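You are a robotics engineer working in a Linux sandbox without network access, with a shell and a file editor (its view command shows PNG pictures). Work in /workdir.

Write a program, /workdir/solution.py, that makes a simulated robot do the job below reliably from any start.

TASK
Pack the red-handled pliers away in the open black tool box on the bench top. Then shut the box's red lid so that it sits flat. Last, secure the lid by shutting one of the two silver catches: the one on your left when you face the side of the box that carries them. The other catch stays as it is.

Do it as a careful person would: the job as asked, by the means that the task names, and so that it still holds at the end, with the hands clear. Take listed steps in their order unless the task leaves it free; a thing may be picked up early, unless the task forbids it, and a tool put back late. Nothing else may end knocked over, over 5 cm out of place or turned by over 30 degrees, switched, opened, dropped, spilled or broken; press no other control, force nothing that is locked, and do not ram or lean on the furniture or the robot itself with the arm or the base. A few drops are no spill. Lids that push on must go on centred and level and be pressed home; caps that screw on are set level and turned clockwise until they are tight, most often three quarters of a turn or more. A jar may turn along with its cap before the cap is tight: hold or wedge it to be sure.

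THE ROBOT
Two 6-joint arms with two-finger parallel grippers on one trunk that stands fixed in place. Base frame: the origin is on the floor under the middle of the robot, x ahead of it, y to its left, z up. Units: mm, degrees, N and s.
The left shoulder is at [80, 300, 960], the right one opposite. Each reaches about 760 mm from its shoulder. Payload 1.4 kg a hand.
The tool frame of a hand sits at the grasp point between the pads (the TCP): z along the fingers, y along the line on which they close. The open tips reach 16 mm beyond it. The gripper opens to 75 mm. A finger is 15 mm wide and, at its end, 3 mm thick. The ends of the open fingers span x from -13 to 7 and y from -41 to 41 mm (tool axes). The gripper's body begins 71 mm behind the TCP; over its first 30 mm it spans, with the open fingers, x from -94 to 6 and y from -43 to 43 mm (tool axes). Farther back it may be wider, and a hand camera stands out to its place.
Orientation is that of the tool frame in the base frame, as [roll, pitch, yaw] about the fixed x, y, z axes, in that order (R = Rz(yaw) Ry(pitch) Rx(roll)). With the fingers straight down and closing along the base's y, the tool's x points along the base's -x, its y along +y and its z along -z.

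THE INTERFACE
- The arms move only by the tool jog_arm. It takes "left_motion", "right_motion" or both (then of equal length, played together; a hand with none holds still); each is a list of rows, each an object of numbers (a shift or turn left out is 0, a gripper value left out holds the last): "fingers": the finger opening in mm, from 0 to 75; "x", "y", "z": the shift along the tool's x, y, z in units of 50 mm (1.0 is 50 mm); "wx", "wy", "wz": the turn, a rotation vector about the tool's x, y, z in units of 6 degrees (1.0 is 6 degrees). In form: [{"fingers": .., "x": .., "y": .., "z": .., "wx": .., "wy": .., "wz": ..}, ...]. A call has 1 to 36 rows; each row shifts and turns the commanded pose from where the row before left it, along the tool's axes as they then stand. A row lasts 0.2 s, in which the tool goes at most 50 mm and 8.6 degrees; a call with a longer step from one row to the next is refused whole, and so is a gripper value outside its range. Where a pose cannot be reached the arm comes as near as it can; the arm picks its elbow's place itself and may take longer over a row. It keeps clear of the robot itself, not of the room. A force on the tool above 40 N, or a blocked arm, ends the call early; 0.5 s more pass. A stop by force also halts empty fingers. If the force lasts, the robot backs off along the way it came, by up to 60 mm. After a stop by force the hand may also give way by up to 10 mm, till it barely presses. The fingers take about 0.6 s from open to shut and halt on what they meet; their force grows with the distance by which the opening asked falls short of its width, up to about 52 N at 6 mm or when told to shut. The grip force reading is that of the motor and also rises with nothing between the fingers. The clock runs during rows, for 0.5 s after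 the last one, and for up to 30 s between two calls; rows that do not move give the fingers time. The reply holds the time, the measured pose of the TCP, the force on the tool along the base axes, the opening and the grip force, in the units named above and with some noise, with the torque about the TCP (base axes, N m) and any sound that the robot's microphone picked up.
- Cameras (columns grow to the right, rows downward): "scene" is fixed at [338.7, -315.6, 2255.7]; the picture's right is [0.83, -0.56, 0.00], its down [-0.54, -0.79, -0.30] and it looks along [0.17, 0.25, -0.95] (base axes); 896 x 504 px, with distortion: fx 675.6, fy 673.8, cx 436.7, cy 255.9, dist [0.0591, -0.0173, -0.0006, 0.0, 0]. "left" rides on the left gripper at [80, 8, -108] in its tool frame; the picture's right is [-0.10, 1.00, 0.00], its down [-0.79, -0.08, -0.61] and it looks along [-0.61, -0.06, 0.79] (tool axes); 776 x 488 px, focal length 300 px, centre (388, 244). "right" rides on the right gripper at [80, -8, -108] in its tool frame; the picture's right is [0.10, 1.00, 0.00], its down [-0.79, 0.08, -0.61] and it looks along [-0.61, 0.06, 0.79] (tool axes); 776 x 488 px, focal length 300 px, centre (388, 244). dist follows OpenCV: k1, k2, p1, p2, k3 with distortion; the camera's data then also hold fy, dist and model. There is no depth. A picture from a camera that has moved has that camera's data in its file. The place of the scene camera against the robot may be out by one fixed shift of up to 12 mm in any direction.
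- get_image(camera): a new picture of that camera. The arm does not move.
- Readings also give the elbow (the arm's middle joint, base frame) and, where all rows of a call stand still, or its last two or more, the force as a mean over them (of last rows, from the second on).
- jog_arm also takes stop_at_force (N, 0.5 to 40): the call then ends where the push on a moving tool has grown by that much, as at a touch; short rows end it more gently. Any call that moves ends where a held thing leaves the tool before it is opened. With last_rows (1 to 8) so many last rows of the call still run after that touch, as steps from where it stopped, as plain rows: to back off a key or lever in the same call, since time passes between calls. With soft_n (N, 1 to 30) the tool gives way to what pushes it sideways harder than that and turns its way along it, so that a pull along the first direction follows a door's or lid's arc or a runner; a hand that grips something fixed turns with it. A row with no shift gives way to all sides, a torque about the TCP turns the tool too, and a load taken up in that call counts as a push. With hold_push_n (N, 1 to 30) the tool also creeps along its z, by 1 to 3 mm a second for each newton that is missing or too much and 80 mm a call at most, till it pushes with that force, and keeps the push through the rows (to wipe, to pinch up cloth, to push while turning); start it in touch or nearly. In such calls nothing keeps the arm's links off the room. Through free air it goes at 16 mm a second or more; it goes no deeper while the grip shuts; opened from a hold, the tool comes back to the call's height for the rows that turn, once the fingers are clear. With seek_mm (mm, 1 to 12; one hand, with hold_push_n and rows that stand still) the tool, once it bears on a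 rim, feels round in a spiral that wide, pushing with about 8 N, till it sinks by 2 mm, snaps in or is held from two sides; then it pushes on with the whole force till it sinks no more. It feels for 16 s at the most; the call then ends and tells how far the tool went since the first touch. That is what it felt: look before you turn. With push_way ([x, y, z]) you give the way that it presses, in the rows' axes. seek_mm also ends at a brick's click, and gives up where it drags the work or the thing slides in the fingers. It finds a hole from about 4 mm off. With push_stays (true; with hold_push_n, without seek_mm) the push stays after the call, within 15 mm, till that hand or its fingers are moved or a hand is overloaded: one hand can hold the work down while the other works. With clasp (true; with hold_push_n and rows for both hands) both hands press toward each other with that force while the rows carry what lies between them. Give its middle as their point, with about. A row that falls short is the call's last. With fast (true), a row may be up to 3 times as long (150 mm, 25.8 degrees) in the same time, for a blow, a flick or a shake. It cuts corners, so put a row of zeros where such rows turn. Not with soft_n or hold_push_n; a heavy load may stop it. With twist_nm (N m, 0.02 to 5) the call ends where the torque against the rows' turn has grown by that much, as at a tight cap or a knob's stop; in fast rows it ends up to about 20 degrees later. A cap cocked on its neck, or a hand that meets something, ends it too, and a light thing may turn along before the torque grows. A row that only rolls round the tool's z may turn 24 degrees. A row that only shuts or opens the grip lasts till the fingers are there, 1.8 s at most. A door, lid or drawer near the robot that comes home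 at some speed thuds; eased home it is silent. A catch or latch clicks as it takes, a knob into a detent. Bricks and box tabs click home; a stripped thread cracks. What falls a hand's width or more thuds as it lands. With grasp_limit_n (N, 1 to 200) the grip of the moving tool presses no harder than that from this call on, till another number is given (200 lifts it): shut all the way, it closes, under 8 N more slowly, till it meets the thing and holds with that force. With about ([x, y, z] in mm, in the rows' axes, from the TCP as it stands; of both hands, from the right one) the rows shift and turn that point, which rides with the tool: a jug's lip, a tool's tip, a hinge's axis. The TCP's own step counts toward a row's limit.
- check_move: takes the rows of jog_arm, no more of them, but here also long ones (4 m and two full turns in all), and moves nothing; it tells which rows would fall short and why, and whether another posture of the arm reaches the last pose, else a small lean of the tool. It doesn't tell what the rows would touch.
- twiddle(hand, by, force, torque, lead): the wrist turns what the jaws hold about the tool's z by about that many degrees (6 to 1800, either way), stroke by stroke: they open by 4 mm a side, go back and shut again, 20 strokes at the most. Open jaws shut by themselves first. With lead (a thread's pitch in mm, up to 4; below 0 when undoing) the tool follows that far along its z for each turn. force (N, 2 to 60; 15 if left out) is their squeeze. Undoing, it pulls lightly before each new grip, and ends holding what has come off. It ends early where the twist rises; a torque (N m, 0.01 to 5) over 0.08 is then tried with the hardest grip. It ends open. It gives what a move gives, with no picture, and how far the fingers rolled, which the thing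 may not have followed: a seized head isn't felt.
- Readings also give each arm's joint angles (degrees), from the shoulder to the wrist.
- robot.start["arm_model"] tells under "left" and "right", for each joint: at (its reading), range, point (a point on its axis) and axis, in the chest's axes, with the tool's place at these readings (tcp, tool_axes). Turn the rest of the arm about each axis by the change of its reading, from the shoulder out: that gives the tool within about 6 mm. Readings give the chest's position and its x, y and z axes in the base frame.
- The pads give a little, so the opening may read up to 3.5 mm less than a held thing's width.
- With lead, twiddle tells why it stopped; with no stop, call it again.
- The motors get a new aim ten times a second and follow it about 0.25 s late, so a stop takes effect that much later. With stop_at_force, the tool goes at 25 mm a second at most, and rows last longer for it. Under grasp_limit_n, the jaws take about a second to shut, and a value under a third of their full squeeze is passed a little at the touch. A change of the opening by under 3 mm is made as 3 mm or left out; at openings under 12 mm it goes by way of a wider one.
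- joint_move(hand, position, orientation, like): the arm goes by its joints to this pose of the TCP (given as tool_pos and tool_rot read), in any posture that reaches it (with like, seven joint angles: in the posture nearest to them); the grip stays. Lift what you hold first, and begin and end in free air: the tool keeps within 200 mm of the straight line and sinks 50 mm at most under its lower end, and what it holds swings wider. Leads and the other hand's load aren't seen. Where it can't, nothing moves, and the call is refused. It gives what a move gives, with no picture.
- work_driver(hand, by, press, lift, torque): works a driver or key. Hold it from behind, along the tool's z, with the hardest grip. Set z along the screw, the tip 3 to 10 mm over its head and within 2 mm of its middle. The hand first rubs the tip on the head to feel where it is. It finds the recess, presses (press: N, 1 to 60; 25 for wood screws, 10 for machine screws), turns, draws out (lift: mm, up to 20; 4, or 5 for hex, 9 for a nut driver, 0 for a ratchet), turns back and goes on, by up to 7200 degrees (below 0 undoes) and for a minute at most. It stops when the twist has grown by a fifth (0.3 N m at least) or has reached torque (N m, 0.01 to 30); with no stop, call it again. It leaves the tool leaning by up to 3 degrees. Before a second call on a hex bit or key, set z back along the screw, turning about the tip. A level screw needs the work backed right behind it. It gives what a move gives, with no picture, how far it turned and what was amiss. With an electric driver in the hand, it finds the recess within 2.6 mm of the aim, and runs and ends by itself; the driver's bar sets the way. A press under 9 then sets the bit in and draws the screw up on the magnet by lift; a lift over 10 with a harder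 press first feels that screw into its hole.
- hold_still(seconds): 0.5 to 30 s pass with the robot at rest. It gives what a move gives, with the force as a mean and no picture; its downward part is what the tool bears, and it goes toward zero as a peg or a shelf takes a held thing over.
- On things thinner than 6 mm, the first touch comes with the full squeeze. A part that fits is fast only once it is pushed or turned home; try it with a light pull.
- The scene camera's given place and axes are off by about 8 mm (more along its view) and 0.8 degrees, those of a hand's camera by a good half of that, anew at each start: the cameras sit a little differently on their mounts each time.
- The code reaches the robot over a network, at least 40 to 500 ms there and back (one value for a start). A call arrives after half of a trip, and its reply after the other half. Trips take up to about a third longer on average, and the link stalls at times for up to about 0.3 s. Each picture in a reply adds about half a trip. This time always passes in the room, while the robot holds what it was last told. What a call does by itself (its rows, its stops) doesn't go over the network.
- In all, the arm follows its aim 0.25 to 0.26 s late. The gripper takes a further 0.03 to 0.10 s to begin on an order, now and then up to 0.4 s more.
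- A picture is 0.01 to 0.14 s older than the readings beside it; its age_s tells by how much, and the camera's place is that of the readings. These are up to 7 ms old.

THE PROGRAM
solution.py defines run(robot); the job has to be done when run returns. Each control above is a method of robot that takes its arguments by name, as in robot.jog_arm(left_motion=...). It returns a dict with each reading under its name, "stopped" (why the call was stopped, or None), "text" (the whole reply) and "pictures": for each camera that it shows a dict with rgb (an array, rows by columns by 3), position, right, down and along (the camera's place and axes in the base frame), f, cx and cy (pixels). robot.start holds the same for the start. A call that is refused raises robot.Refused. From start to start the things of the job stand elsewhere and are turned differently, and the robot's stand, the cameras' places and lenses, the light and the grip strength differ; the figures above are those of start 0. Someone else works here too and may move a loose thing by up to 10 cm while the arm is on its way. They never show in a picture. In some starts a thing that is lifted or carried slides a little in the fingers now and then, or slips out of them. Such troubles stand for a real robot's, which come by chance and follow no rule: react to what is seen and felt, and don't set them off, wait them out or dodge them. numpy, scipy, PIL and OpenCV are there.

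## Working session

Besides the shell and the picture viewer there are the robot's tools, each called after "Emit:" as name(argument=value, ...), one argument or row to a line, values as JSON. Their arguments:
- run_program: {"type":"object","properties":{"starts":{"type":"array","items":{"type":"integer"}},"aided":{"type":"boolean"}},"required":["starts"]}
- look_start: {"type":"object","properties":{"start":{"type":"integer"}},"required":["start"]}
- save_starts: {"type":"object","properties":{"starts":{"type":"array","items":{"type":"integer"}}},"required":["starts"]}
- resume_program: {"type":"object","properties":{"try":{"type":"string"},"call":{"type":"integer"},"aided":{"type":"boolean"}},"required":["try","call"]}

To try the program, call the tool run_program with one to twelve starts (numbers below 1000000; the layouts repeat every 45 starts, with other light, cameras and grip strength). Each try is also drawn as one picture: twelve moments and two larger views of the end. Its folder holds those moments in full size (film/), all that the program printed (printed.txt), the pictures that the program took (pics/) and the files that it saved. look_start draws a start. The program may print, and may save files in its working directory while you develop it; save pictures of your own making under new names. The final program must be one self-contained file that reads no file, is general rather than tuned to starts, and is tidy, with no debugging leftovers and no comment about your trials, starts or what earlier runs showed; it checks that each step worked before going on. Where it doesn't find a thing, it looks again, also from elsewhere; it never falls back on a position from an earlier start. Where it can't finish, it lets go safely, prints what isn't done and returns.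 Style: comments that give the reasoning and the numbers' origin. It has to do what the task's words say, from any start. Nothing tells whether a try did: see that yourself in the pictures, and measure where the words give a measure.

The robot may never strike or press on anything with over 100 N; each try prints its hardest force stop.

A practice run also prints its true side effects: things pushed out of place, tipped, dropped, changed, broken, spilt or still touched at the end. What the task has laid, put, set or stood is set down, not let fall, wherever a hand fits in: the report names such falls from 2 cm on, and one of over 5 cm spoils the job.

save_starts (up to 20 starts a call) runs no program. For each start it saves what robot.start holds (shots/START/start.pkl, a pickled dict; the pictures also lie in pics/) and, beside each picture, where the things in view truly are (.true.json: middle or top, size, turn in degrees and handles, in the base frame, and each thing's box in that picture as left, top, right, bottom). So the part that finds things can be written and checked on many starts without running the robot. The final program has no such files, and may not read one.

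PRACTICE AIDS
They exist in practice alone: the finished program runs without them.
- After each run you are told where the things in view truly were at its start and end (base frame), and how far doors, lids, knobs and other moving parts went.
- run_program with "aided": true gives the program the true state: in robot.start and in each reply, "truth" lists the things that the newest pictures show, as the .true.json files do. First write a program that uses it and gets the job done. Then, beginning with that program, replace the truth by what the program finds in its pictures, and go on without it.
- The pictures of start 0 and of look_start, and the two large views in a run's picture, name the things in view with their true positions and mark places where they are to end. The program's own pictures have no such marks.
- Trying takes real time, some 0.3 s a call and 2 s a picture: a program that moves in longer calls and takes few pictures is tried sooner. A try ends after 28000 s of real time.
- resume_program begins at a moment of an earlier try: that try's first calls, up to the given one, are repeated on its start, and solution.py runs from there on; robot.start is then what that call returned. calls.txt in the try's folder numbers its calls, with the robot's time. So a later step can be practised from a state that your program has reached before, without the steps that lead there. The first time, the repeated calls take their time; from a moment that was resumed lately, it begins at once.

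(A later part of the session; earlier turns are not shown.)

View /tmp/lay.png

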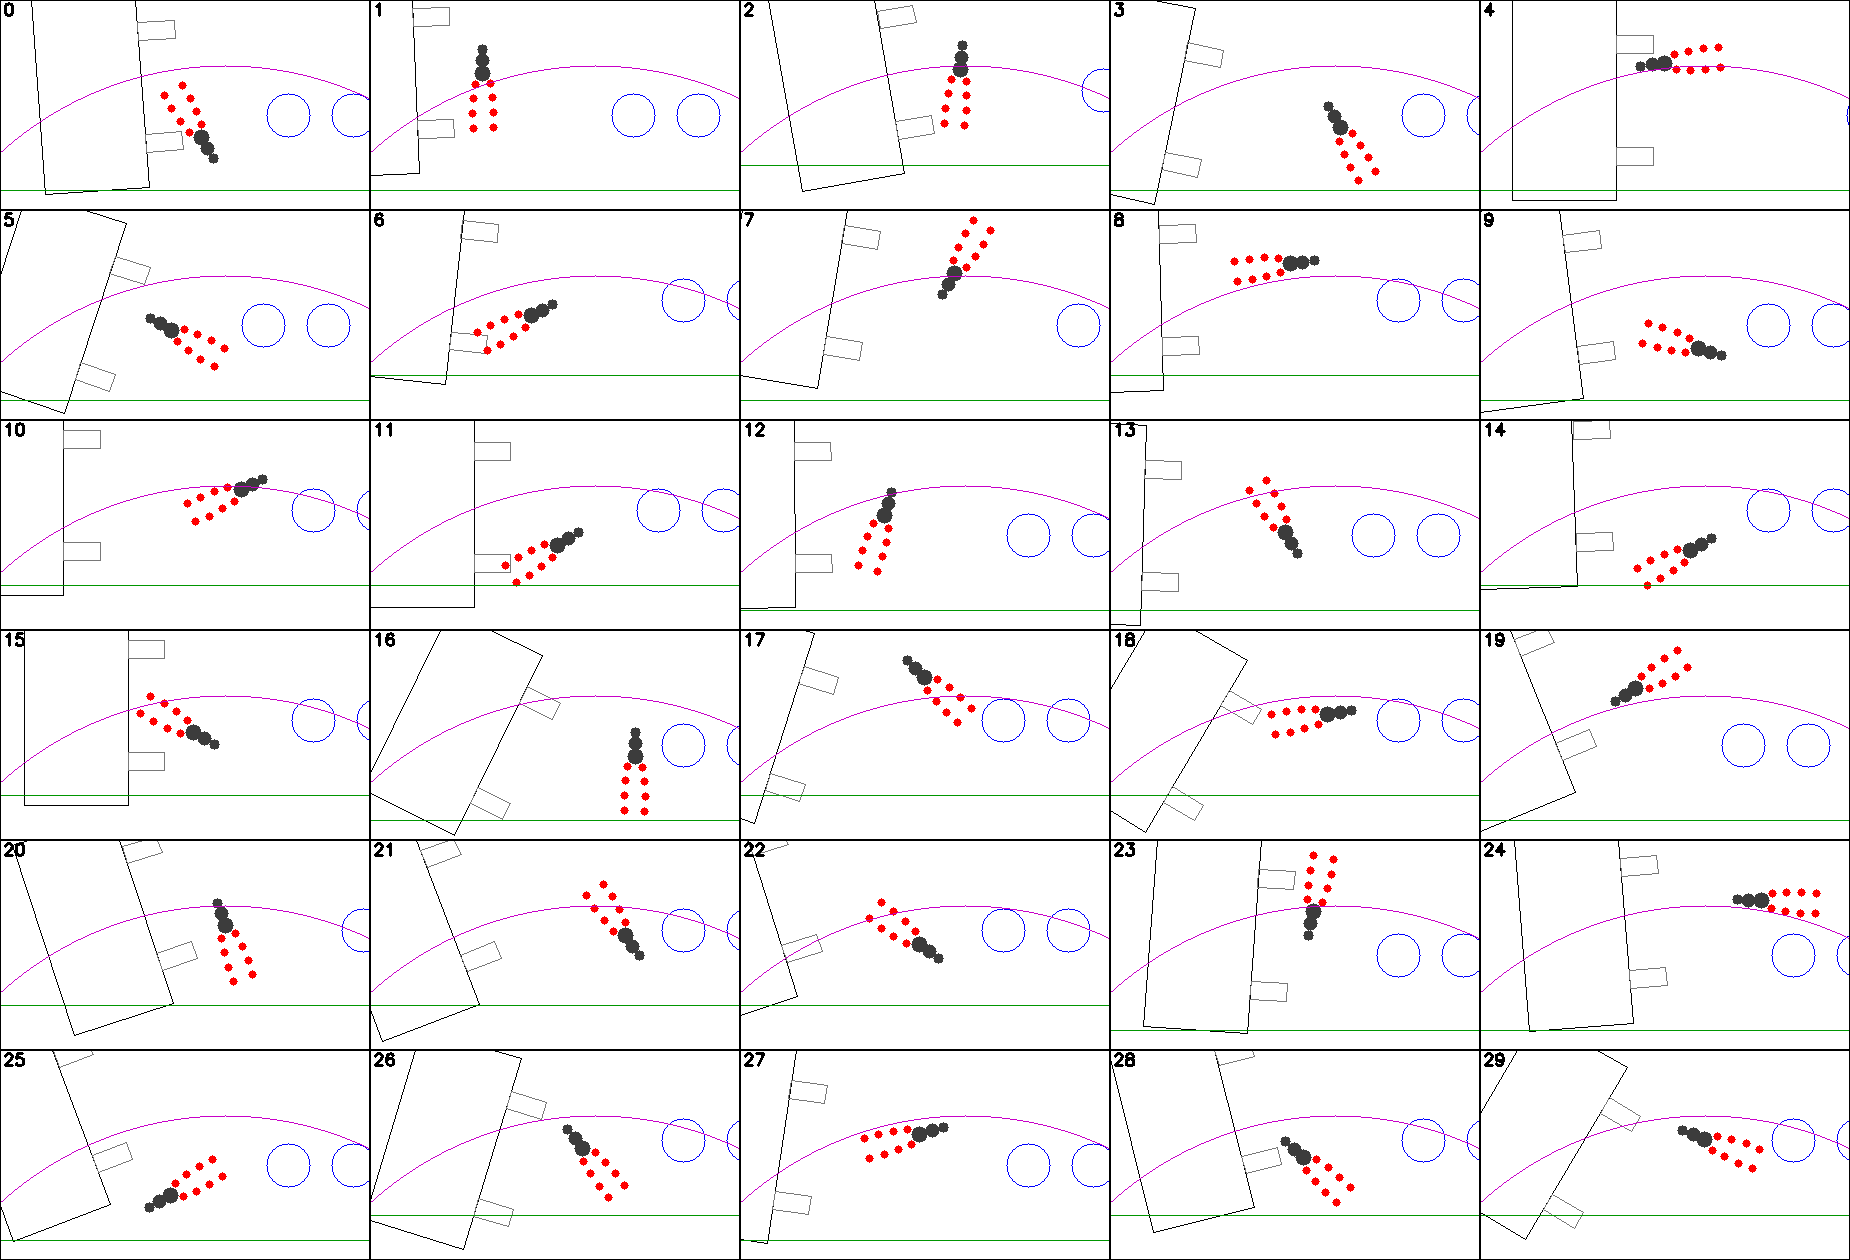

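```bash
cd /workdir; ls; wc -l src/*.py dev/hooks.py dev/sim.py dev/base.py; cat src/1_geom.py
```

```text
build.sh
dev
pics
runs
shots
show.sh
solution.py
src
start0
summ.py
summ2.py
  261 src/1_geom.py
  252 src/2_vision.py
  201 src/3_rig.py
   86 src/4_sight.py
  129 src/5_moves.py
  213 src/7_lid.py
  102 dev/hooks.py
   41 dev/sim.py
   30 dev/base.py
 1315 total
import cv2
import numpy as np
from scipy import ndimage
from scipy.spatial.transform import Rotation


class Trouble(Exception):
    """A step cannot be finished; the text says what is wrong."""


# ---------------------------------------------------------------- geometry
# Poses are 4 x 4 matrices in mm, angles are degrees. All of these helpers take
# stacks of values, so that a planner can judge thousands of poses at once.

def shift(x=0.0, y=0.0, z=0.0):
    xyz = np.stack(np.broadcast_arrays(x, y, z), -1)
    pose = np.tile(np.eye(4), xyz.shape[:-1] + (1, 1))
    pose[..., :3, 3] = xyz
    return pose


def turn(axis, degrees):
    angle = np.radians(degrees)
    j, k = {'x': (1, 2), 'y': (2, 0), 'z': (0, 1)}[axis]
    pose = np.tile(np.eye(4), np.shape(angle) + (1, 1))
    pose[..., j, j] = pose[..., k, k] = np.cos(angle)
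    pose[..., k, j], pose[..., j, k] = np.sin(angle), -np.sin(angle)
    return pose


def displacement(d):
    """The pose for six numbers: a shift and a rotation vector."""
    d = np.asarray(d, float)
    pose = shift(d[..., 0], d[..., 1], d[..., 2])
    rotation = Rotation.from_rotvec(d[..., 3:].reshape(-1, 3), degrees=True)
    pose[..., :3, :3] = rotation.as_matrix().reshape(d.shape[:-1] + (3, 3))
    return pose


def difference(a, b):
    """The displacement that leads from pose a to pose b, in a's axes."""
    step = inverse(a) @ b
    return np.concatenate([step[..., :3, 3], Rotation.from_matrix(step[..., :3, :3]).as_rotvec(degrees=True)], -1)


def inverse(pose):
    return np.linalg.inv(pose)


def carry(pose, points):
    """Points (n x 3) of a frame, as seen from outside that frame."""
    return np.asarray(points) @ np.swapaxes(pose[..., :3, :3], -1, -2) + pose[..., None, :3, 3]


def length(v):
    return np.linalg.norm(v, axis=-1)


def unit(v):
    return v / (length(v)[..., None] + 1e-9)


def least(*values):
    return np.min(np.broadcast_arrays(*values), axis=0)


def slopes(function, x, step=0.05):
    """Numerical derivatives of a function, one for each entry of x, in the last axis."""
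    base = function(x)
    return np.stack([(function(x + e) - base) / step for e in np.eye(len(x)) * step], -1)


def maximise(score, low, high, count=250, rounds=10):
    """Search a box of parameters: sample it, then resample ever closer round the best."""
    rng = np.random.default_rng(0)
    low, high = np.array(low, float), np.array(high, float)
    x = np.vstack([(low + high) / 2, rng.uniform(low, high, (count * 5, len(low)))])
    value = np.concatenate([score(part) for part in np.array_split(x, 5)])
    for i in range(rounds):
        best = np.argsort(-value)[:16]
        spread = 0.12 * 0.7 ** i * (high - low) * rng.normal(size=(count, len(low)))
        new = np.clip(x[rng.choice(best, count)] + spread, low, high)
        x, value = np.vstack([x[best], new]), np.concatenate([value[best], score(new)])
    return x[value.argmax()], value.max()


# ---------------------------------------------------------------- the arms
# Link lengths and joint ranges are those of robot.start["arm_model"], without
# its idle third entry. The left arm is the mirror image of the right one.

SIDE = {'left': 1, 'right': -1}
OTHER = {'left': 'right', 'right': 'left'}
JOINT_LOW = np.array([-148, -88, 2, -88, 2, -118.0])
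JOINT_HIGH = np.array([173, 118, 175, 88, 178, 118.0])
UPPER_ARM, FOREARM, FOREARM_ANGLE = 264.0, np.hypot(245, 60), np.degrees(np.arctan2(60, 245))
WRIST_TO_TCP = shift(44, 0, 166.3)
STIFFNESS = np.array([80, 80, 80, 10, 10, 10.0])    # N m/rad, from the joints' give under a known push
OPEN = 75.0
DOWN = turn('y', 180)                               # fingers down, camera toward the robot
TIP, TIP_RADIUS = shift(z=11), 5.0                  # the shut fingers' end, taken as a ball


def links(hand, q):
    """The frames of the forearm's end, the wrist and the tool for joint angles q."""
    q, s = np.moveaxis(np.asarray(q, float), -1, 0), -SIDE[hand]
    forearm = (shift(60, 300 * SIDE[hand], 960) @ turn('z', s * q[0]) @ shift(x=20) @ turn('y', q[1])
               @ shift(z=UPPER_ARM) @ turn('y', q[2] - 90) @ shift(245, 0, 60))
    wrist = forearm @ turn('y', q[3] + 90) @ shift(z=74)
    return forearm, wrist, wrist @ turn('x', s * (q[4] - 90)) @ turn('z', s * q[5]) @ WRIST_TO_TCP


def tool_pose(hand, q):
    return links(hand, q)[2]


def joints(hand, tool):
    """Joint angles for a tool pose, and the room left to the arm's limits (about mm; below 0: none)."""
    s = -SIDE[hand]
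    wrist = shift(-60, -300 * SIDE[hand], -960) @ tool @ inverse(WRIST_TO_TCP)
    heading = np.degrees(np.arctan2(wrist[..., 1, 3], wrist[..., 0, 3]))
    wrist = turn('z', -heading) @ wrist
    pitch = np.arctan2(wrist[..., 0, 2], wrist[..., 2, 2])
    rest = turn('y', -np.degrees(pitch)) @ wrist
    ahead, up = wrist[..., 0, 3] - 20 - 74 * np.sin(pitch), wrist[..., 2, 3] - 74 * np.cos(pitch)
    span = np.hypot(ahead, up)
    bend = np.arccos(np.clip((span ** 2 - UPPER_ARM ** 2 - FOREARM ** 2) / (2 * UPPER_ARM * FOREARM), -1, 1))
    q2 = np.degrees(np.arctan2(ahead, up) - np.arctan2(FOREARM * np.sin(bend), UPPER_ARM + FOREARM * np.cos(bend)))
    q3 = np.degrees(bend) + FOREARM_ANGLE
    q4 = (np.degrees(pitch) - q2 - q3 + 180) % 360 - 180
    q5 = 90 + s * np.degrees(np.arctan2(-rest[..., 1, 2], rest[..., 2, 2]))
    q6 = s * np.degrees(np.arctan2(-rest[..., 0, 1], rest[..., 0, 0]))
    q = np.stack([s * heading, q2, q3, q4, q5, q6], -1)
    # The last 5 mm of stretch already leave the elbow 16 degrees of bend.
    return q, least(4 * (UPPER_ARM + FOREARM - span), joint_room(q))


def joint_room(q):
    """A degree counts as 3 mm; 3 degrees are kept for the joints' unknown offsets."""
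    return 3 * (np.minimum(q - JOINT_LOW, JOINT_HIGH - q).min(-1) - 3)


def give(hand, q, force):
    """How far beyond q the soft joints must be aimed for the TCP to push with this force."""
    here, there = tool_pose(hand, q)[..., None, :3, 3], tool_pose(hand, np.asarray(q)[..., None, :] + 0.05 * np.eye(6))[..., :3, 3]
    return np.degrees((there - here) @ force / (1000 * np.radians(0.05)) / STIFFNESS)


def hand_parts(hand, opening):
    """The hand as convex groups of balls (x, y, z, radius), from its data sheet and its side views."""
    sections = [(13, -6, 4, 4), (0, -10, 4, 6), (-15, -22, 3, 9), (-30, -40, 1, 13), (-45, -60, -2, 18), (-60, -76, -6, 24)]
    fingers = [[(x, side * (opening + thick) / 2, z, thick / 2)
                for z, back, front, thick in sections for x in np.linspace(back, front, 2 if z > -20 else 3)]
               for side in (-1, 1)]
    rail = [(x, y, -80, 14) for x in (-80, -44, -8) for y in (-36, 0, 36)]
    motors = [(-44, 0, z, 32) for z in (-112, -145, -178)] + [(-82, 0, -100, 16)]
    camera = [(86, 8 * SIDE[hand], -116, 18)] + [(x, 6 * SIDE[hand], -115, 7) for x in (10, 35, 58)]
    return [np.array(part, float) for part in fingers + [rail, motors, camera]]


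WRIST_BALLS = np.array([(-58, 0, 0, 34), (-80, 0, 0, 34), (0, 0, -74, 42), (-40, 0, -45, 28)], float)
FOREARM_BALLS = np.array([(-x, 0, 0, 36) for x in (50, 100, 150, 200, 250)], float)
# Which of an arm's balls count, where part of the hand is meant to touch something.
ALL, BEYOND_FINGERS = np.arange(56), np.arange(30, 56)
BEYOND_TIPS = np.setdiff1d(ALL, np.r_[0:6, 15:21])


def arm_parts(hand, q, opening):
    """The arm as convex groups of balls in the base frame: (centres, radii) for each group."""
    forearm, wrist, tool = links(hand, q)
    groups = [(tool, part) for part in hand_parts(hand, opening)] + [(wrist, WRIST_BALLS), (forearm, FOREARM_BALLS)]
    return [(carry(frame, part[:, :3]), part[:, 3]) for frame, part in groups]


def arm_balls(hand, q, opening):
    centres, radii = zip(*arm_parts(hand, q, opening))
    return np.concatenate(centres, -2), np.concatenate(radii)


# ---------------------------------------------------------------- the things
# Sizes were measured in calibrated pictures. The box's frame has its origin on the
# bench under its middle, x along the box away from the robot and y toward the hinge.

BENCH = 859.0
BOX_FLOOR, RIM, LID_TOP = 3.0, 123.0, 178.0
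HINGE, LID_OPEN = (106.0, RIM), 105.0
# The catches are on the -y side. Facing that side one looks along +y, with -x on one's left.
LEFT_CATCH, RIGHT_CATCH, CATCH_OPEN = -112.0, 112.0, 90.0


def lid_frame(angle):
    """Carries points of the shut lid to where they are at this opening angle."""
    return shift(0, *HINGE) @ turn('x', -angle) @ inverse(shift(0, *HINGE))


def catch_frame(x, angle):
    """Origin on the pivot; the plate runs 70 mm along z, with its outer face at y = -15."""
    return shift(x, -108, 91) @ turn('x', angle)


# The pliers' frame has x toward the head, y across the handles, and its origin at their middle.
PLIERS_HEIGHT = 8.0                                 # of that origin, when they lie flat
PLIERS_BALLS = np.array([(x, side * y, 0, 7) for x, y in ((-80, 20), (-50, 21), (-20, 19), (8, 15)) for side in (-1, 1)]
                        + [(30, 0, 0, 14), (55, 0, 0, 12), (78, 0, 0, 9)], float)


def pliers_width(x):
    return np.interp(x, [-86, -40, -10, 12, 32, 70, 86], [53, 54, 50, 44, 24, 24, 13])


# ---------------------------------------------------------------- clearance
# An obstacle is a block: (frame, low corner, high corner).

def block_distance(points, frame, low, high):
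    low, high = np.array(low, np.float32), np.array(high, np.float32)
    local = carry(inverse(frame).astype(np.float32), points)
    x, y, z = (np.abs(local[..., i] - (low[i] + high[i]) / 2) - (high[i] - low[i]) / 2 for i in range(3))
    outside = np.sqrt(np.maximum(x, 0) ** 2 + np.maximum(y, 0) ** 2 + np.maximum(z, 0) ** 2)
    return outside + np.minimum(np.maximum(np.maximum(x, y), z), 0)


def clearance(balls, blocks, which=slice(None)):
    centres, radii = balls[0][..., which, :].astype(np.float32), balls[1][which]
    return least(*[(block_distance(centres, *block) - radii).min(-1) for block in blocks])


def bench_block(layer=0):
    return [(np.eye(4), (470, -1200, 700), (1300, 1200, BENCH + layer))]


def room_blocks(box):
    """The robot's trunk and mast, and room kept free for what else stands on the bench."""
    base = np.eye(4)
    return [(base, (-150, -450, 0), (150, 450, 890)), (base, (-150, -60, 0), (40, 60, 2000)),
            (base, (870, -1200, BENCH), (1300, 1200, 1120)), (base, (380, 590, BENCH), (900, 1200, 1010)),
            (base, (470, -1200, BENCH), (900, -680, 1120)), (box, (-260, 104, 0), (400, 600, 62))]


def body_blocks(box):
    return [(box, (-200, -104, 0), (-196, 104, RIM)), (box, (196, -104, 0), (200, 104, RIM)),
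            (box, (-200, -104, 0), (200, -100, RIM)), (box, (-200, 100, 0), (200, 104, RIM))]


def lid_block(box, angle):
    return [(box @ lid_frame(angle), (-200, -104, RIM), (200, 104, LID_TOP))]


def lid_fittings(box, angle):
    """The carry bar, and the keepers and lip on the lid's free edge."""
    frame = box @ lid_frame(angle)
    return [(frame, (-76, -8, LID_TOP), (76, 8, 220)), (frame, (-132, -120, RIM), (132, -104, RIM + 16))]


def catch_block(box, x, angle=CATCH_OPEN):
    return [(box @ catch_frame(x, angle), (-18, -15, 0), (18, 1, 70))]


def arm_blocks(hand, q):
    forearm, wrist, tool = links(hand, q)
    return [(tool, (-30, -45, -30), (8, 45, 16)), (tool, (-94, -62, -100), (8, 62, -30)),
            (tool, (-76, -32, -210), (-12, 32, -100)), (tool, (0, -26, -134), (104, 26, -98)),
            (wrist, (-114, -40, -116), (42, 40, 34)), (forearm, (-290, -40, -60), (40, 40, 40))]
```

```bash
cd /workdir; cat src/2_vision.py src/3_rig.py
```

```text
# ---------------------------------------------------------------- pictures

DARK, RED, GREY = 0, 1, 2


def given_pose(picture):
    pose = shift(*picture['position'])
    axes = np.column_stack([picture['right'], picture['down'], picture['along']])
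    pose[:3, :3] = Rotation.from_matrix(axes).as_matrix()
    return pose


class View:
    """A picture, with maps of its darkness, redness and greyness and of where the robot hides things."""

    def __init__(self, picture):
        self.given = given_pose(picture)
        self.pose = self.given
        self.focal = np.array([picture['f'], picture.get('fy', picture['f'])], float)
        self.centre = np.array([picture['cx'], picture['cy']], float)
        self.distortion = np.array(picture.get('dist', np.zeros(5)), float)
        self.rgb = cv2.GaussianBlur(np.asarray(picture['rgb'], np.float32), (0, 0), 0.7)
        red, green, blue = np.moveaxis(self.rgb, -1, 0)
        # The maps are ratios, so the exposure drops out. The wooden bench stays under
        # a redness of about 0.12; the lid and the handles lie near 0.4.
        redness = np.clip(((red - green) / (red + green + 15) - 0.12) / 0.3, 0, 1)
        self.maps = np.stack([-np.log(red + 15), redness, 2 * (blue - red) / (blue + red + 15)])
        self.hidden = np.zeros(red.shape, np.uint8)

    def pixels(self, points):
        """Pixels of points that are given in the camera's frame."""
        k1, k2, p1, p2, k3 = self.distortion
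        x, y = np.moveaxis(np.clip(points[..., :2] / np.maximum(points[..., 2:], 5), -3, 3), -1, 0)
        r2 = np.minimum(x * x + y * y, 2)
        gain = 1 + k1 * r2 + k2 * r2 ** 2 + k3 * r2 ** 3
        bent = [x * gain + 2 * p1 * x * y + p2 * (r2 + 2 * x * x), y * gain + 2 * p2 * x * y + p1 * (r2 + 2 * y * y)]
        return np.stack(bent, -1) * self.focal + self.centre

    def project(self, points):
        return self.pixels(carry(inverse(self.pose), points))

    def on_level(self, pixels, height):
        """Where the rays of these pixels meet a level plane."""
        matrix = np.array([[self.focal[0], 0, self.centre[0]], [0, self.focal[1], self.centre[1]], [0, 0, 1]])
        flat = cv2.undistortPoints(np.asarray(pixels, float).reshape(-1, 1, 2), matrix, self.distortion)[:, 0]
        rays = np.c_[flat, np.ones(len(flat))] @ self.pose[:3, :3].T
        return self.pose[:3, 3] + rays * (height - self.pose[2, 3]) / np.minimum(rays[:, 2:], -1e-3)

    def hide(self, points, margin):
        """Mark the convex hull of these points, and so many pixels round it, as hidden."""
        local = carry(inverse(self.pose), points)
        local = local[local[:, 2] > 15]
        if len(local) > 2:
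            hull = cv2.convexHull(self.pixels(local).astype(np.int32))
            cv2.fillConvexPoly(self.hidden, hull, 1)
            cv2.polylines(self.hidden, [hull], True, 1, 2 * margin)

    def hide_balls(self, centres, radii, margin):
        spokes = np.vstack([np.eye(3), -np.eye(3), 0.58 * corners((-1, -1, -1), (1, 1, 1))])
        self.hide((centres[:, None] + radii[:, None, None] * spokes).reshape(-1, 3), margin)

    def shows(self, pixels):
        rows, columns = self.hidden.shape
        inside = ((pixels > 3) & (pixels < (columns - 4, rows - 4))).all(-1)
        column, row = np.moveaxis(np.where(inside[..., None], pixels, 0).astype(int), -1, 0)
        return inside & (self.hidden[row, column] == 0)


def corners(low, high):
    return np.array([(x, y, z) for x in (low[0], high[0]) for y in (low[1], high[1]) for z in (low[2], high[2])], float)


def sample(maps, kind, pixels):
    where = [np.broadcast_to(kind, pixels.shape[:-1]), pixels[..., 1], pixels[..., 0]]
    return ndimage.map_coordinates(maps, where, order=1, mode='nearest')


def behind(eye, points, frame, low, high):
    """Which points a block hides from the eye."""
    eye, points = carry(inverse(frame), eye[None]), carry(inverse(frame), points)
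    ray = points - eye + 1e-9
    a, b = (np.array(low) - eye) / ray, (np.array(high) - eye) / ray
    return np.maximum(np.minimum(a, b).max(-1), 0) < np.minimum(np.maximum(a, b).min(-1), 1)


def shell_edges(bottom, top, wider=0.0):
    """Points on the edges of the box's rounded 400 x 208 shell: (place, direction, two face normals)."""
    radius, up = 14, np.array([0, 0, 1.0])
    angles = np.radians(np.concatenate([90 * k + np.linspace(0, 90, 5) for k in range(4)]))
    ring = np.repeat([(1, 1, 0), (-1, 1, 0), (-1, -1, 0), (1, -1, 0)], 5, 0) * (199 - radius, 103.5 + wider - radius, 0)
    ring = ring + radius * np.c_[np.cos(angles), np.sin(angles), 0 * angles] + (0, wider, 0)
    sides = unit(np.cross(np.roll(ring, -1, 0) - ring, up))
    edges = []
    for i, (a, b) in enumerate(zip(ring, np.roll(ring, -1, 0))):
        for start, end, face in ((a + bottom * up, b + bottom * up, -up), (a + top * up, b + top * up, up),
                                 (a + bottom * up, a + top * up, sides[i - 1])):
            count = int(round(length(end - start) / 10))
            edges += [(start + (end - start) * (k + 0.5) / count, unit(end - start), sides[i], face) for k in range(count)]
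    return np.array(edges)


BODY_EDGES, LID_EDGES = shell_edges(1.3, RIM - 0.8), shell_edges(RIM, LID_TOP - 0.3, 1.2)
LID_EDGES = LID_EDGES[(np.abs(LID_EDGES[:, 0] - (0, -104, RIM)) > (140, 2, 2)).any(1)]     # keepers and a lip break that edge


def box_outline(eye, lid_angle):
    """The outlines of the dark body and the red lid, as seen from a point of the box's frame.

    An outline is (points, unit vectors that lead out of it, the map in which it shows)."""
    body = (np.eye(4), (-198, -102, 2), (198, 102, RIM - 2))
    lid = (lid_frame(lid_angle), (-198, -102, RIM + 2), (198, 102, LID_TOP - 2))
    parts = []
    for edges, frame, screen, kind in ((BODY_EDGES, body[0], lid, DARK), (LID_EDGES, lid[0], body, RED)):
        points = carry(frame, edges[:, 0])
        along, face_a, face_b = np.moveaxis(edges[:, 1:] @ frame[:3, :3].T, 1, 0)
        sight = eye - points
        keep = ((face_a * sight).sum(1) * (face_b * sight).sum(1) < 0) & ~behind(eye, points, *screen)
        keep &= length(points[:, 1:] - HINGE) > 14      # there the two parts run into each other
        if kind == DARK:        # against the lid the body is no darker in every light
            keep &= ~behind(eye, eye + 3 * (points - eye), *screen)
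        out = unit(np.cross(along, sight))
        out *= np.sign((out * (face_a + face_b)).sum(1))[:, None]
        parts.append((points[keep], out[keep], np.full(keep.sum(), kind)))
    return [np.concatenate(column) for column in zip(*parts)]


def pliers_outline(eye):
    """The outline of the pliers' two red handles and grey head, as seen from a point of their frame."""
    x = np.linspace(-80, 10, 16)
    y, radius = np.interp(x, [-80, -45, -10, 10], [20.3, 20.7, 18.3, 14.7]), np.interp(x, [-80, 0, 10], [6.3, 7, 7.7])
    points, outs = [], []
    for side in (-1, 1):
        axis = np.c_[x, side * y, 0 * x]
        sight = unit(eye - axis)
        across = unit(np.cross(np.gradient(axis, axis=0), sight))
        lengthwise = np.cross(sight, across)
        for k, out in [(slice(None), across), (slice(None), -across),
                       ([0] * 3, unit(-lengthwise[0] + np.outer([-0.5, 0, 0.5], across[0]))),
                       ([-1] * 3, 0.7 * unit(lengthwise[-1] + np.outer([-0.5, 0, 0.5], across[-1])))]:
            points.append(axis[k] + out * radius[k, None])
            outs.append(unit(out))
    kinds = np.r_[np.full(sum(map(len, points)), RED), np.full(16, GREY)]
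    x = np.linspace(42, 80, 8)
    for side in (-1, 1):
        near = side * eye[1] > 0        # the outline is the head's lower edge on the near side, its upper edge beyond
        points.append(np.c_[x, side * np.interp(x, [42, 65, 80], [12.5, 12, 8.5]), np.full(8, -3 if near else 3)])
        outs.append(np.tile((0, side, 0), (8, 1)))
    return np.vstack(points), np.vstack(outs), kinds


def fingers_outline(opening):
    """The outline of the fingers as their own camera sees it, in the tool's frame."""
    profile = np.array([(-46.2, 0, -45), (-15.6, 0, 3.7), (-3.9, 0, 16), (6, 0, 16), (6, 3, 16), (6, 7.2, -9.9), (6.3, 21.6, -45)])
    pieces = [(a + (b - a) * (k + 0.5) / count, b - a)
              for a, b, count in zip(profile, profile[1:], (10, 4, 3, 3, 8, 8)) for k in range(count)]

    def outline(eye):
        points, outs = [], []
        for side in (-1, 1):
            place, along = np.moveaxis((np.array(pieces) + [(0, opening / 2, 0), (0, 0, 0)]) * (1, side, 1), 1, 0)
            points.append(place)
            outs.append(side * unit(np.cross(eye - place, along)))
        return np.vstack(points), np.vstack(outs), np.full(2 * len(pieces), DARK)

    return outline


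class Match:
    """An outline fitted to a picture.

    place(d) gives the thing's pose in the camera's frame for so many parameters d, each
    expected to be 0 give or take 1. The result is d, what the edges alone tell about it
    (information), and how many of the outline's visible points found an edge."""

    def __init__(self, view, outline, place, count, width, screens=()):
        self.view, self.outline, self.place, self.screens = view, outline, place, screens
        self.d = np.zeros(count)
        self.information, self.found, self.share, self.seen = np.zeros((count, count)), 0, 0.0, 0
        if self.search(width):
            self.refine()

    def visible(self):
        pose = self.place(self.d)
        points, out, kind = self.outline(inverse(pose)[:3, 3])
        local = carry(pose, points)
        keep = (local[:, 2] > 30) & self.view.shows(self.view.pixels(local))
        for block in self.screens:
            keep &= ~behind(self.view.pose[:3, 3], carry(self.view.pose, local), *block)
        return points[keep], out[keep], kind[keep]

    def search(self, width):
        """Coarse: the most contrast between so many mm inside the outline and as far outside."""
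        points, out, kind = self.visible()
        if len(points) < 12:
            return False
        scale = self.view.focal[0] / np.median(carry(self.place(self.d), points)[:, 2])

        def best(width, centre, extent):
            maps = np.stack([cv2.GaussianBlur(m, (0, 0), np.clip(0.6 * width * scale, 1, 9)) for m in self.view.maps])

            def contrast(d):
                poses = self.place(d)
                inner, outer = (self.view.pixels(carry(poses, points + s * width * out)) for s in (-1, 1))
                step = np.clip(sample(maps, kind, inner) - sample(maps, kind, outer), -0.3, 0.6)
                return (step * np.where(kind == RED, 1.5, 1)).sum(-1) - 0.3 * (d * d).sum(-1)

            return maximise(contrast, centre - extent, centre + extent, 200, 8)

        # A wide band finds the outline from farther off, but other things can mislead it.
        tries = best(width, self.d, 2.5), best(width, best(2.5 * width, self.d, 3)[0], 0.8)
        self.d = max(tries, key=lambda found: found[1])[0]
        return True

    def refine(self):
        """Fine: robust least squares on the strongest edge across each point of the outline."""
        for span in (9, 6, 4, 3, 3, 2):
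            points, out, kind = self.visible()
            if len(points) < 12:
                return

            def at(d, where=points):
                return self.view.pixels(carry(self.place(d), where))

            pixels = at(self.d)
            normal = unit(at(self.d, points + out) - pixels)
            offset, strength = self.edges(pixels, normal, kind, span)
            slope = slopes(lambda d: (at(d) * normal).sum(-1), self.d, 0.01)
            step = 0 * self.d
            for _ in range(6):      # neighbouring points err alike, so each counts as 2 pixels uncertain
                weight = (strength > 0.15) / (1 + ((offset - slope @ step) * 3 / span) ** 2) ** 2 / 4
                self.information = slope.T @ (slope * weight[:, None])
                step = np.linalg.solve(self.information + np.eye(len(step)), slope.T @ (weight * offset) - self.d)
            self.d = self.d + step
        hits = (strength > 0.15) & (np.abs(offset) < 1.6)
        self.found, self.seen, self.share = hits.sum(), len(hits), hits.mean()

    def edges(self, pixels, normal, kind, span):
        offsets = np.arange(-span - 1, span + 1.1, 0.5)
        values = sample(self.view.maps, kind[:, None], pixels[:, None] + offsets[:, None] * normal[:, None])
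        drop, offsets = values[:, :-4] - values[:, 4:], offsets[2:-2]
        i = np.clip((drop * (1 - 0.4 * (offsets / span) ** 2)).argmax(1), 1, len(offsets) - 2)
        a, b, c = (drop[np.arange(len(i)), i + k] for k in (-1, 0, 1))
        return offsets[i] + 0.5 * np.clip((c - a) / (2 * np.maximum(2 * b - a - c, 1e-6)), -1, 1), b


def red_patches(view):
    """The pixels of each visible red patch, the largest first."""
    count, labels, stats, _ = cv2.connectedComponentsWithStats(((view.maps[RED] > 0.5) & (view.hidden == 0)).astype(np.uint8))
    order = 1 + np.argsort(-stats[1:, cv2.CC_STAT_AREA])
    return [np.argwhere(labels == k)[:, ::-1] for k in order[:12] if stats[k, cv2.CC_STAT_AREA] >= 25]


# ---------------------------------------------------------------- what the robot knows
# The fingertips lie up to 20 mm from where the motors read them, and the cameras are not
# quite where they are said to be. One Kalman filter therefore estimates, from every picture,
# the places of the things together with the joints' offsets and the cameras' errors.

BOX, PLIERS, SCENE = slice(0, 3), slice(3, 6), slice(6, 12)
OFFSETS = {'left': slice(12, 18), 'right': slice(24, 30)}
MOUNT = {'left': slice(18, 24), 'right': slice(30, 36)}
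OFFSET_SPREAD = np.array([0.7, 0.8, 1.0, 2.2, 2.2, 2.2])    # adds up to the stated 2 to 6 degrees at the hand
MOUNT_SPREAD = np.array([4.5, 4.5, 7, 0.45, 0.45, 0.45])    # a good half of the scene camera's stated errors
SCENE_SPREAD = np.array([10, 10, 14, 0.7, 0.7, 0.7])
FRICTION = np.array([0.15, 0.42, 0.38, 0.42, 0.3, 0.27])    # a little under the degrees by which each joint trails


def lying(place, height):
    """The pose of a thing that lies at place = (x, y, yaw)."""
    place = np.asarray(place, float)
    return shift(place[..., 0], place[..., 1], height) @ turn('z', place[..., 2])


def box_pose(x):
    return lying(x[BOX], BENCH)


class Belief:
    def __init__(self, x, covariance):
        self.x, self.covariance = x, covariance

    def reset(self, part, value, spread):
        """A belief in which this part is known only so roughly, as after a thing was moved."""
        x, covariance = self.x.copy(), self.covariance.copy()
        x[part] = value
        covariance[part, :] = covariance[:, part] = 0
        covariance[part, part] = np.diag(np.square(spread))
        return Belief(x, covariance)

    def loosen(self, part, spread):
        """A belief in which this part may have drifted by so much."""
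        covariance = self.covariance.copy()
        covariance[part, part] += np.diag(np.square(spread))
        return Belief(self.x, covariance)

    def observe(self, view, outline, relative, slack, width, screens=()):
        """Match an outline whose pose in the camera's frame is relative(x), give or take slack (mm, degrees).

        Returns the match and the belief that follows from it."""
        expected = relative(self.x)
        slope = slopes(lambda x: difference(expected, relative(x)), self.x)
        root = np.linalg.cholesky(slope @ self.covariance @ slope.T + np.diag(np.repeat(slack, 3) ** 2))
        match = Match(view, outline, lambda d: expected @ displacement(d @ root.T), 6, width, screens)
        gain = self.covariance @ slope.T @ np.linalg.inv(root).T
        learnt = np.eye(6) - np.linalg.inv(np.eye(6) + match.information)
        return match, Belief(self.x + gain @ match.d, self.covariance - gain @ learnt @ gain.T)


class Rig:
    """The robot, moved and read in true coordinates as far as the belief knows them."""

    def __init__(self, robot):
        self.robot, self.reading, self.clicked = robot, robot.start, False
        arm = np.r_[OFFSET_SPREAD, MOUNT_SPREAD]
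        self.belief = Belief(np.zeros(36), np.diag(np.r_[np.ones(6), SCENE_SPREAD, arm, arm] ** 2))
        self.mount = {hand: inverse(self.read_pose(hand)) @ given_pose(robot.start['pictures'][hand]) for hand in SIDE}
        self.command = {hand: self.read_angles(hand) for hand in SIDE}
        self.lag = {hand: np.zeros(6) for hand in SIDE}
        self.bias = {hand: np.zeros(6) for hand in SIDE}

    def read_pose(self, hand):
        pose = shift(*self.reading[hand + '_tool_pos'])
        pose[:3, :3] = Rotation.from_euler('xyz', self.reading[hand + '_tool_rot'], degrees=True).as_matrix()
        return pose

    def read_angles(self, hand):
        """From the tool's pose, which is read more finely than the joints are."""
        return joints(hand, self.read_pose(hand))[0]

    def angles(self, hand):
        return self.read_angles(hand) + self.belief.x[OFFSETS[hand]]

    def tool(self, hand):
        return tool_pose(hand, self.angles(hand))

    def opening(self, hand):
        return self.reading[hand + '_width']

    def picture(self, camera):
        """A new view, and the camera's pose as a function of the filter's state."""
        view = View(self.robot.get_image(camera=camera)['pictures'][camera])
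        if camera == 'scene':
            def pose(x):
                return view.given @ displacement(x[SCENE])
        else:
            q = joints(camera, view.given @ inverse(self.mount[camera]))[0]

            def pose(x):
                return tool_pose(camera, q + x[OFFSETS[camera]]) @ self.mount[camera] @ displacement(x[MOUNT[camera]])
        view.pose, view.pose_for = pose(self.belief.x), pose
        for hand in SIDE:
            for centres, radii in arm_parts(hand, self.angles(hand), self.opening(hand))[:4 if hand == camera else None]:
                view.hide_balls(centres, radii, 6)
        return view

    def learn_mount(self, hand, views):
        """The fingers stand still in their camera's pictures, and stay dark where all else is bright at times."""
        view = View(self.robot.start['pictures'][hand])
        view.maps = np.min([view.maps] + [v.maps for v in views], 0)
        match, belief = self.belief.observe(view, fingers_outline(self.opening(hand)),
                                            lambda x: inverse(self.mount[hand] @ displacement(x[MOUNT[hand]])), (0.4, 0.1), 2)
        if match.share > 0.8:
            self.belief = belief
        return match.share > 0.8

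    def jog(self, motions, **options):
        """Play rows, given for each hand that moves; False if the robot stopped short."""
        self.reading = self.robot.jog_arm(**{hand + '_motion': rows for hand, rows in motions.items()}, **options)
        self.clicked = self.clicked or 'click' in self.reading['text'].partition('heard:')[2]
        for hand in SIDE:       # a stop leaves both aims where the tools have got to
            if self.reading['stopped'] or hand + ' hand out of reach' in self.reading['text']:
                self.lose_aim(hand)
        return not self.reading['stopped'] and 'out of reach' not in self.reading['text']

    def lose_aim(self, hand):
        self.command[hand], self.lag[hand], self.bias[hand] = self.read_angles(hand), np.zeros(6), np.zeros(6)

    def grip(self, hand, opening, force=200):
        self.jog({hand: [{'fingers': float(opening)}, {}, {}]}, grasp_limit_n=force)
        return self.opening(hand)

    def aim(self, hand, commands, pace=30):
        """Lead the motors through these joint angles at so many mm a row; False if the robot stopped short."""
        commands = np.vstack([self.command[hand], np.clip(commands, JOINT_LOW, JOINT_HIGH)])
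        fine = resample(commands, np.linspace(0, 1, 20 * len(commands)))
        poses = tool_pose(hand, fine)
        steps = difference(poses[:-1], poses[1:])
        cost = np.r_[0, np.cumsum(np.maximum(length(steps[:, :3]) / pace, length(steps[:, 3:]) / min(7, pace / 3)) + 1e-9)]
        count = int(cost[-1]) + 2
        marks = np.r_[0, np.linspace(0.4 / count, 1 - 0.4 / count, count), 1] * cost[-1]    # short first and last rows
        rows = rows_through(hand, resample(fine, np.interp(marks, cost, np.linspace(0, 1, len(fine))))) + [{}]
        # The offsets change a little with the posture.
        self.belief = self.belief.loosen(OFFSETS[hand], OFFSET_SPREAD * np.sqrt(cost[-1] * pace / 60000))
        for first in range(0, len(rows), 36):
            if not self.jog({hand: rows[first:first + 36]}):
                return False
        self.command[hand] = commands[-1]
        return True

    def squeeze(self, forces):
        """Hands that already touch something push harder by these forces, and ease off again.

        It is all one call, so that the pushes rise and fall together and none outlasts it."""
        shares = np.r_[np.linspace(0, 1, 7), 1, np.linspace(1, 0, 7)][:, None]
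        return self.jog({hand: rows_through(hand, self.command[hand] + shares * give(hand, self.angles(hand), force))
                         for hand, force in forces.items()})

    def follow(self, hand, path, pace=30, push=None):
        """Go through these true joint angles, leading each joint by its friction; push is a force (N) at each."""
        commands, last = [], self.angles(hand)
        for q, force in zip(path, np.broadcast_to(np.zeros(3) if push is None else push, (len(path), 3))):
            self.lag[hand] = np.clip(self.lag[hand] + 3 * (q - last), -FRICTION, FRICTION)
            commands.append(q - self.belief.x[OFFSETS[hand]] + self.bias[hand] + self.lag[hand]
                            + (give(hand, q, force) if force.any() else 0))
            last = q
        return self.aim(hand, commands, pace)

    def settle(self, hand, tool, tolerance=2.0):
        """In free air, work off what the soft joints are short of the place they were last sent to."""
        for _ in range(4):
            miss = tool[:3, 3] - self.tool(hand)[:3, 3]
            if length(miss) < tolerance:
                break
            # The elbow sticks and then jumps by a degree, so the other joints do most of it.
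            slope = slopes(lambda q: tool_pose(hand, q)[:3, 3], self.angles(hand))
            shares = slope.T * np.array([1, 1, 0.4, 3, 3, 0])[:, None]
            step = 0.9 * shares @ np.linalg.solve(slope @ shares + np.eye(3), miss)
            lag = np.clip(self.lag[hand] + 3 * step, -FRICTION, FRICTION)
            command = self.command[hand] + step + lag - self.lag[hand]
            self.bias[hand], self.lag[hand] = self.bias[hand] + step, lag
            self.aim(hand, [command], 8)

    def line(self, hand, tool, pace=10, push=None):
        """Straight to a pose."""
        here = self.tool(hand)
        poses = here @ displacement(np.linspace(0, 1, 9)[1:, None] * difference(here, tool))
        return self.follow(hand, joints(hand, poses)[0], pace, push)

    def place(self, hand, tool, tolerance=2.0):
        """Straight to a pose in free air, and exactly."""
        self.line(hand, tool)
        self.settle(hand, tool, tolerance)


def resample(points, shares):
    return np.stack([np.interp(shares, np.linspace(0, 1, len(points)), column) for column in points.T], -1)


def rows_through(hand, commands):
    poses = tool_pose(hand, commands)
    steps = difference(poses[:-1], poses[1:]) / (50, 50, 50, 6, 6, 6)
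    return [dict(zip(('x', 'y', 'z', 'wx', 'wy', 'wz'), step.tolist())) for step in steps]
```

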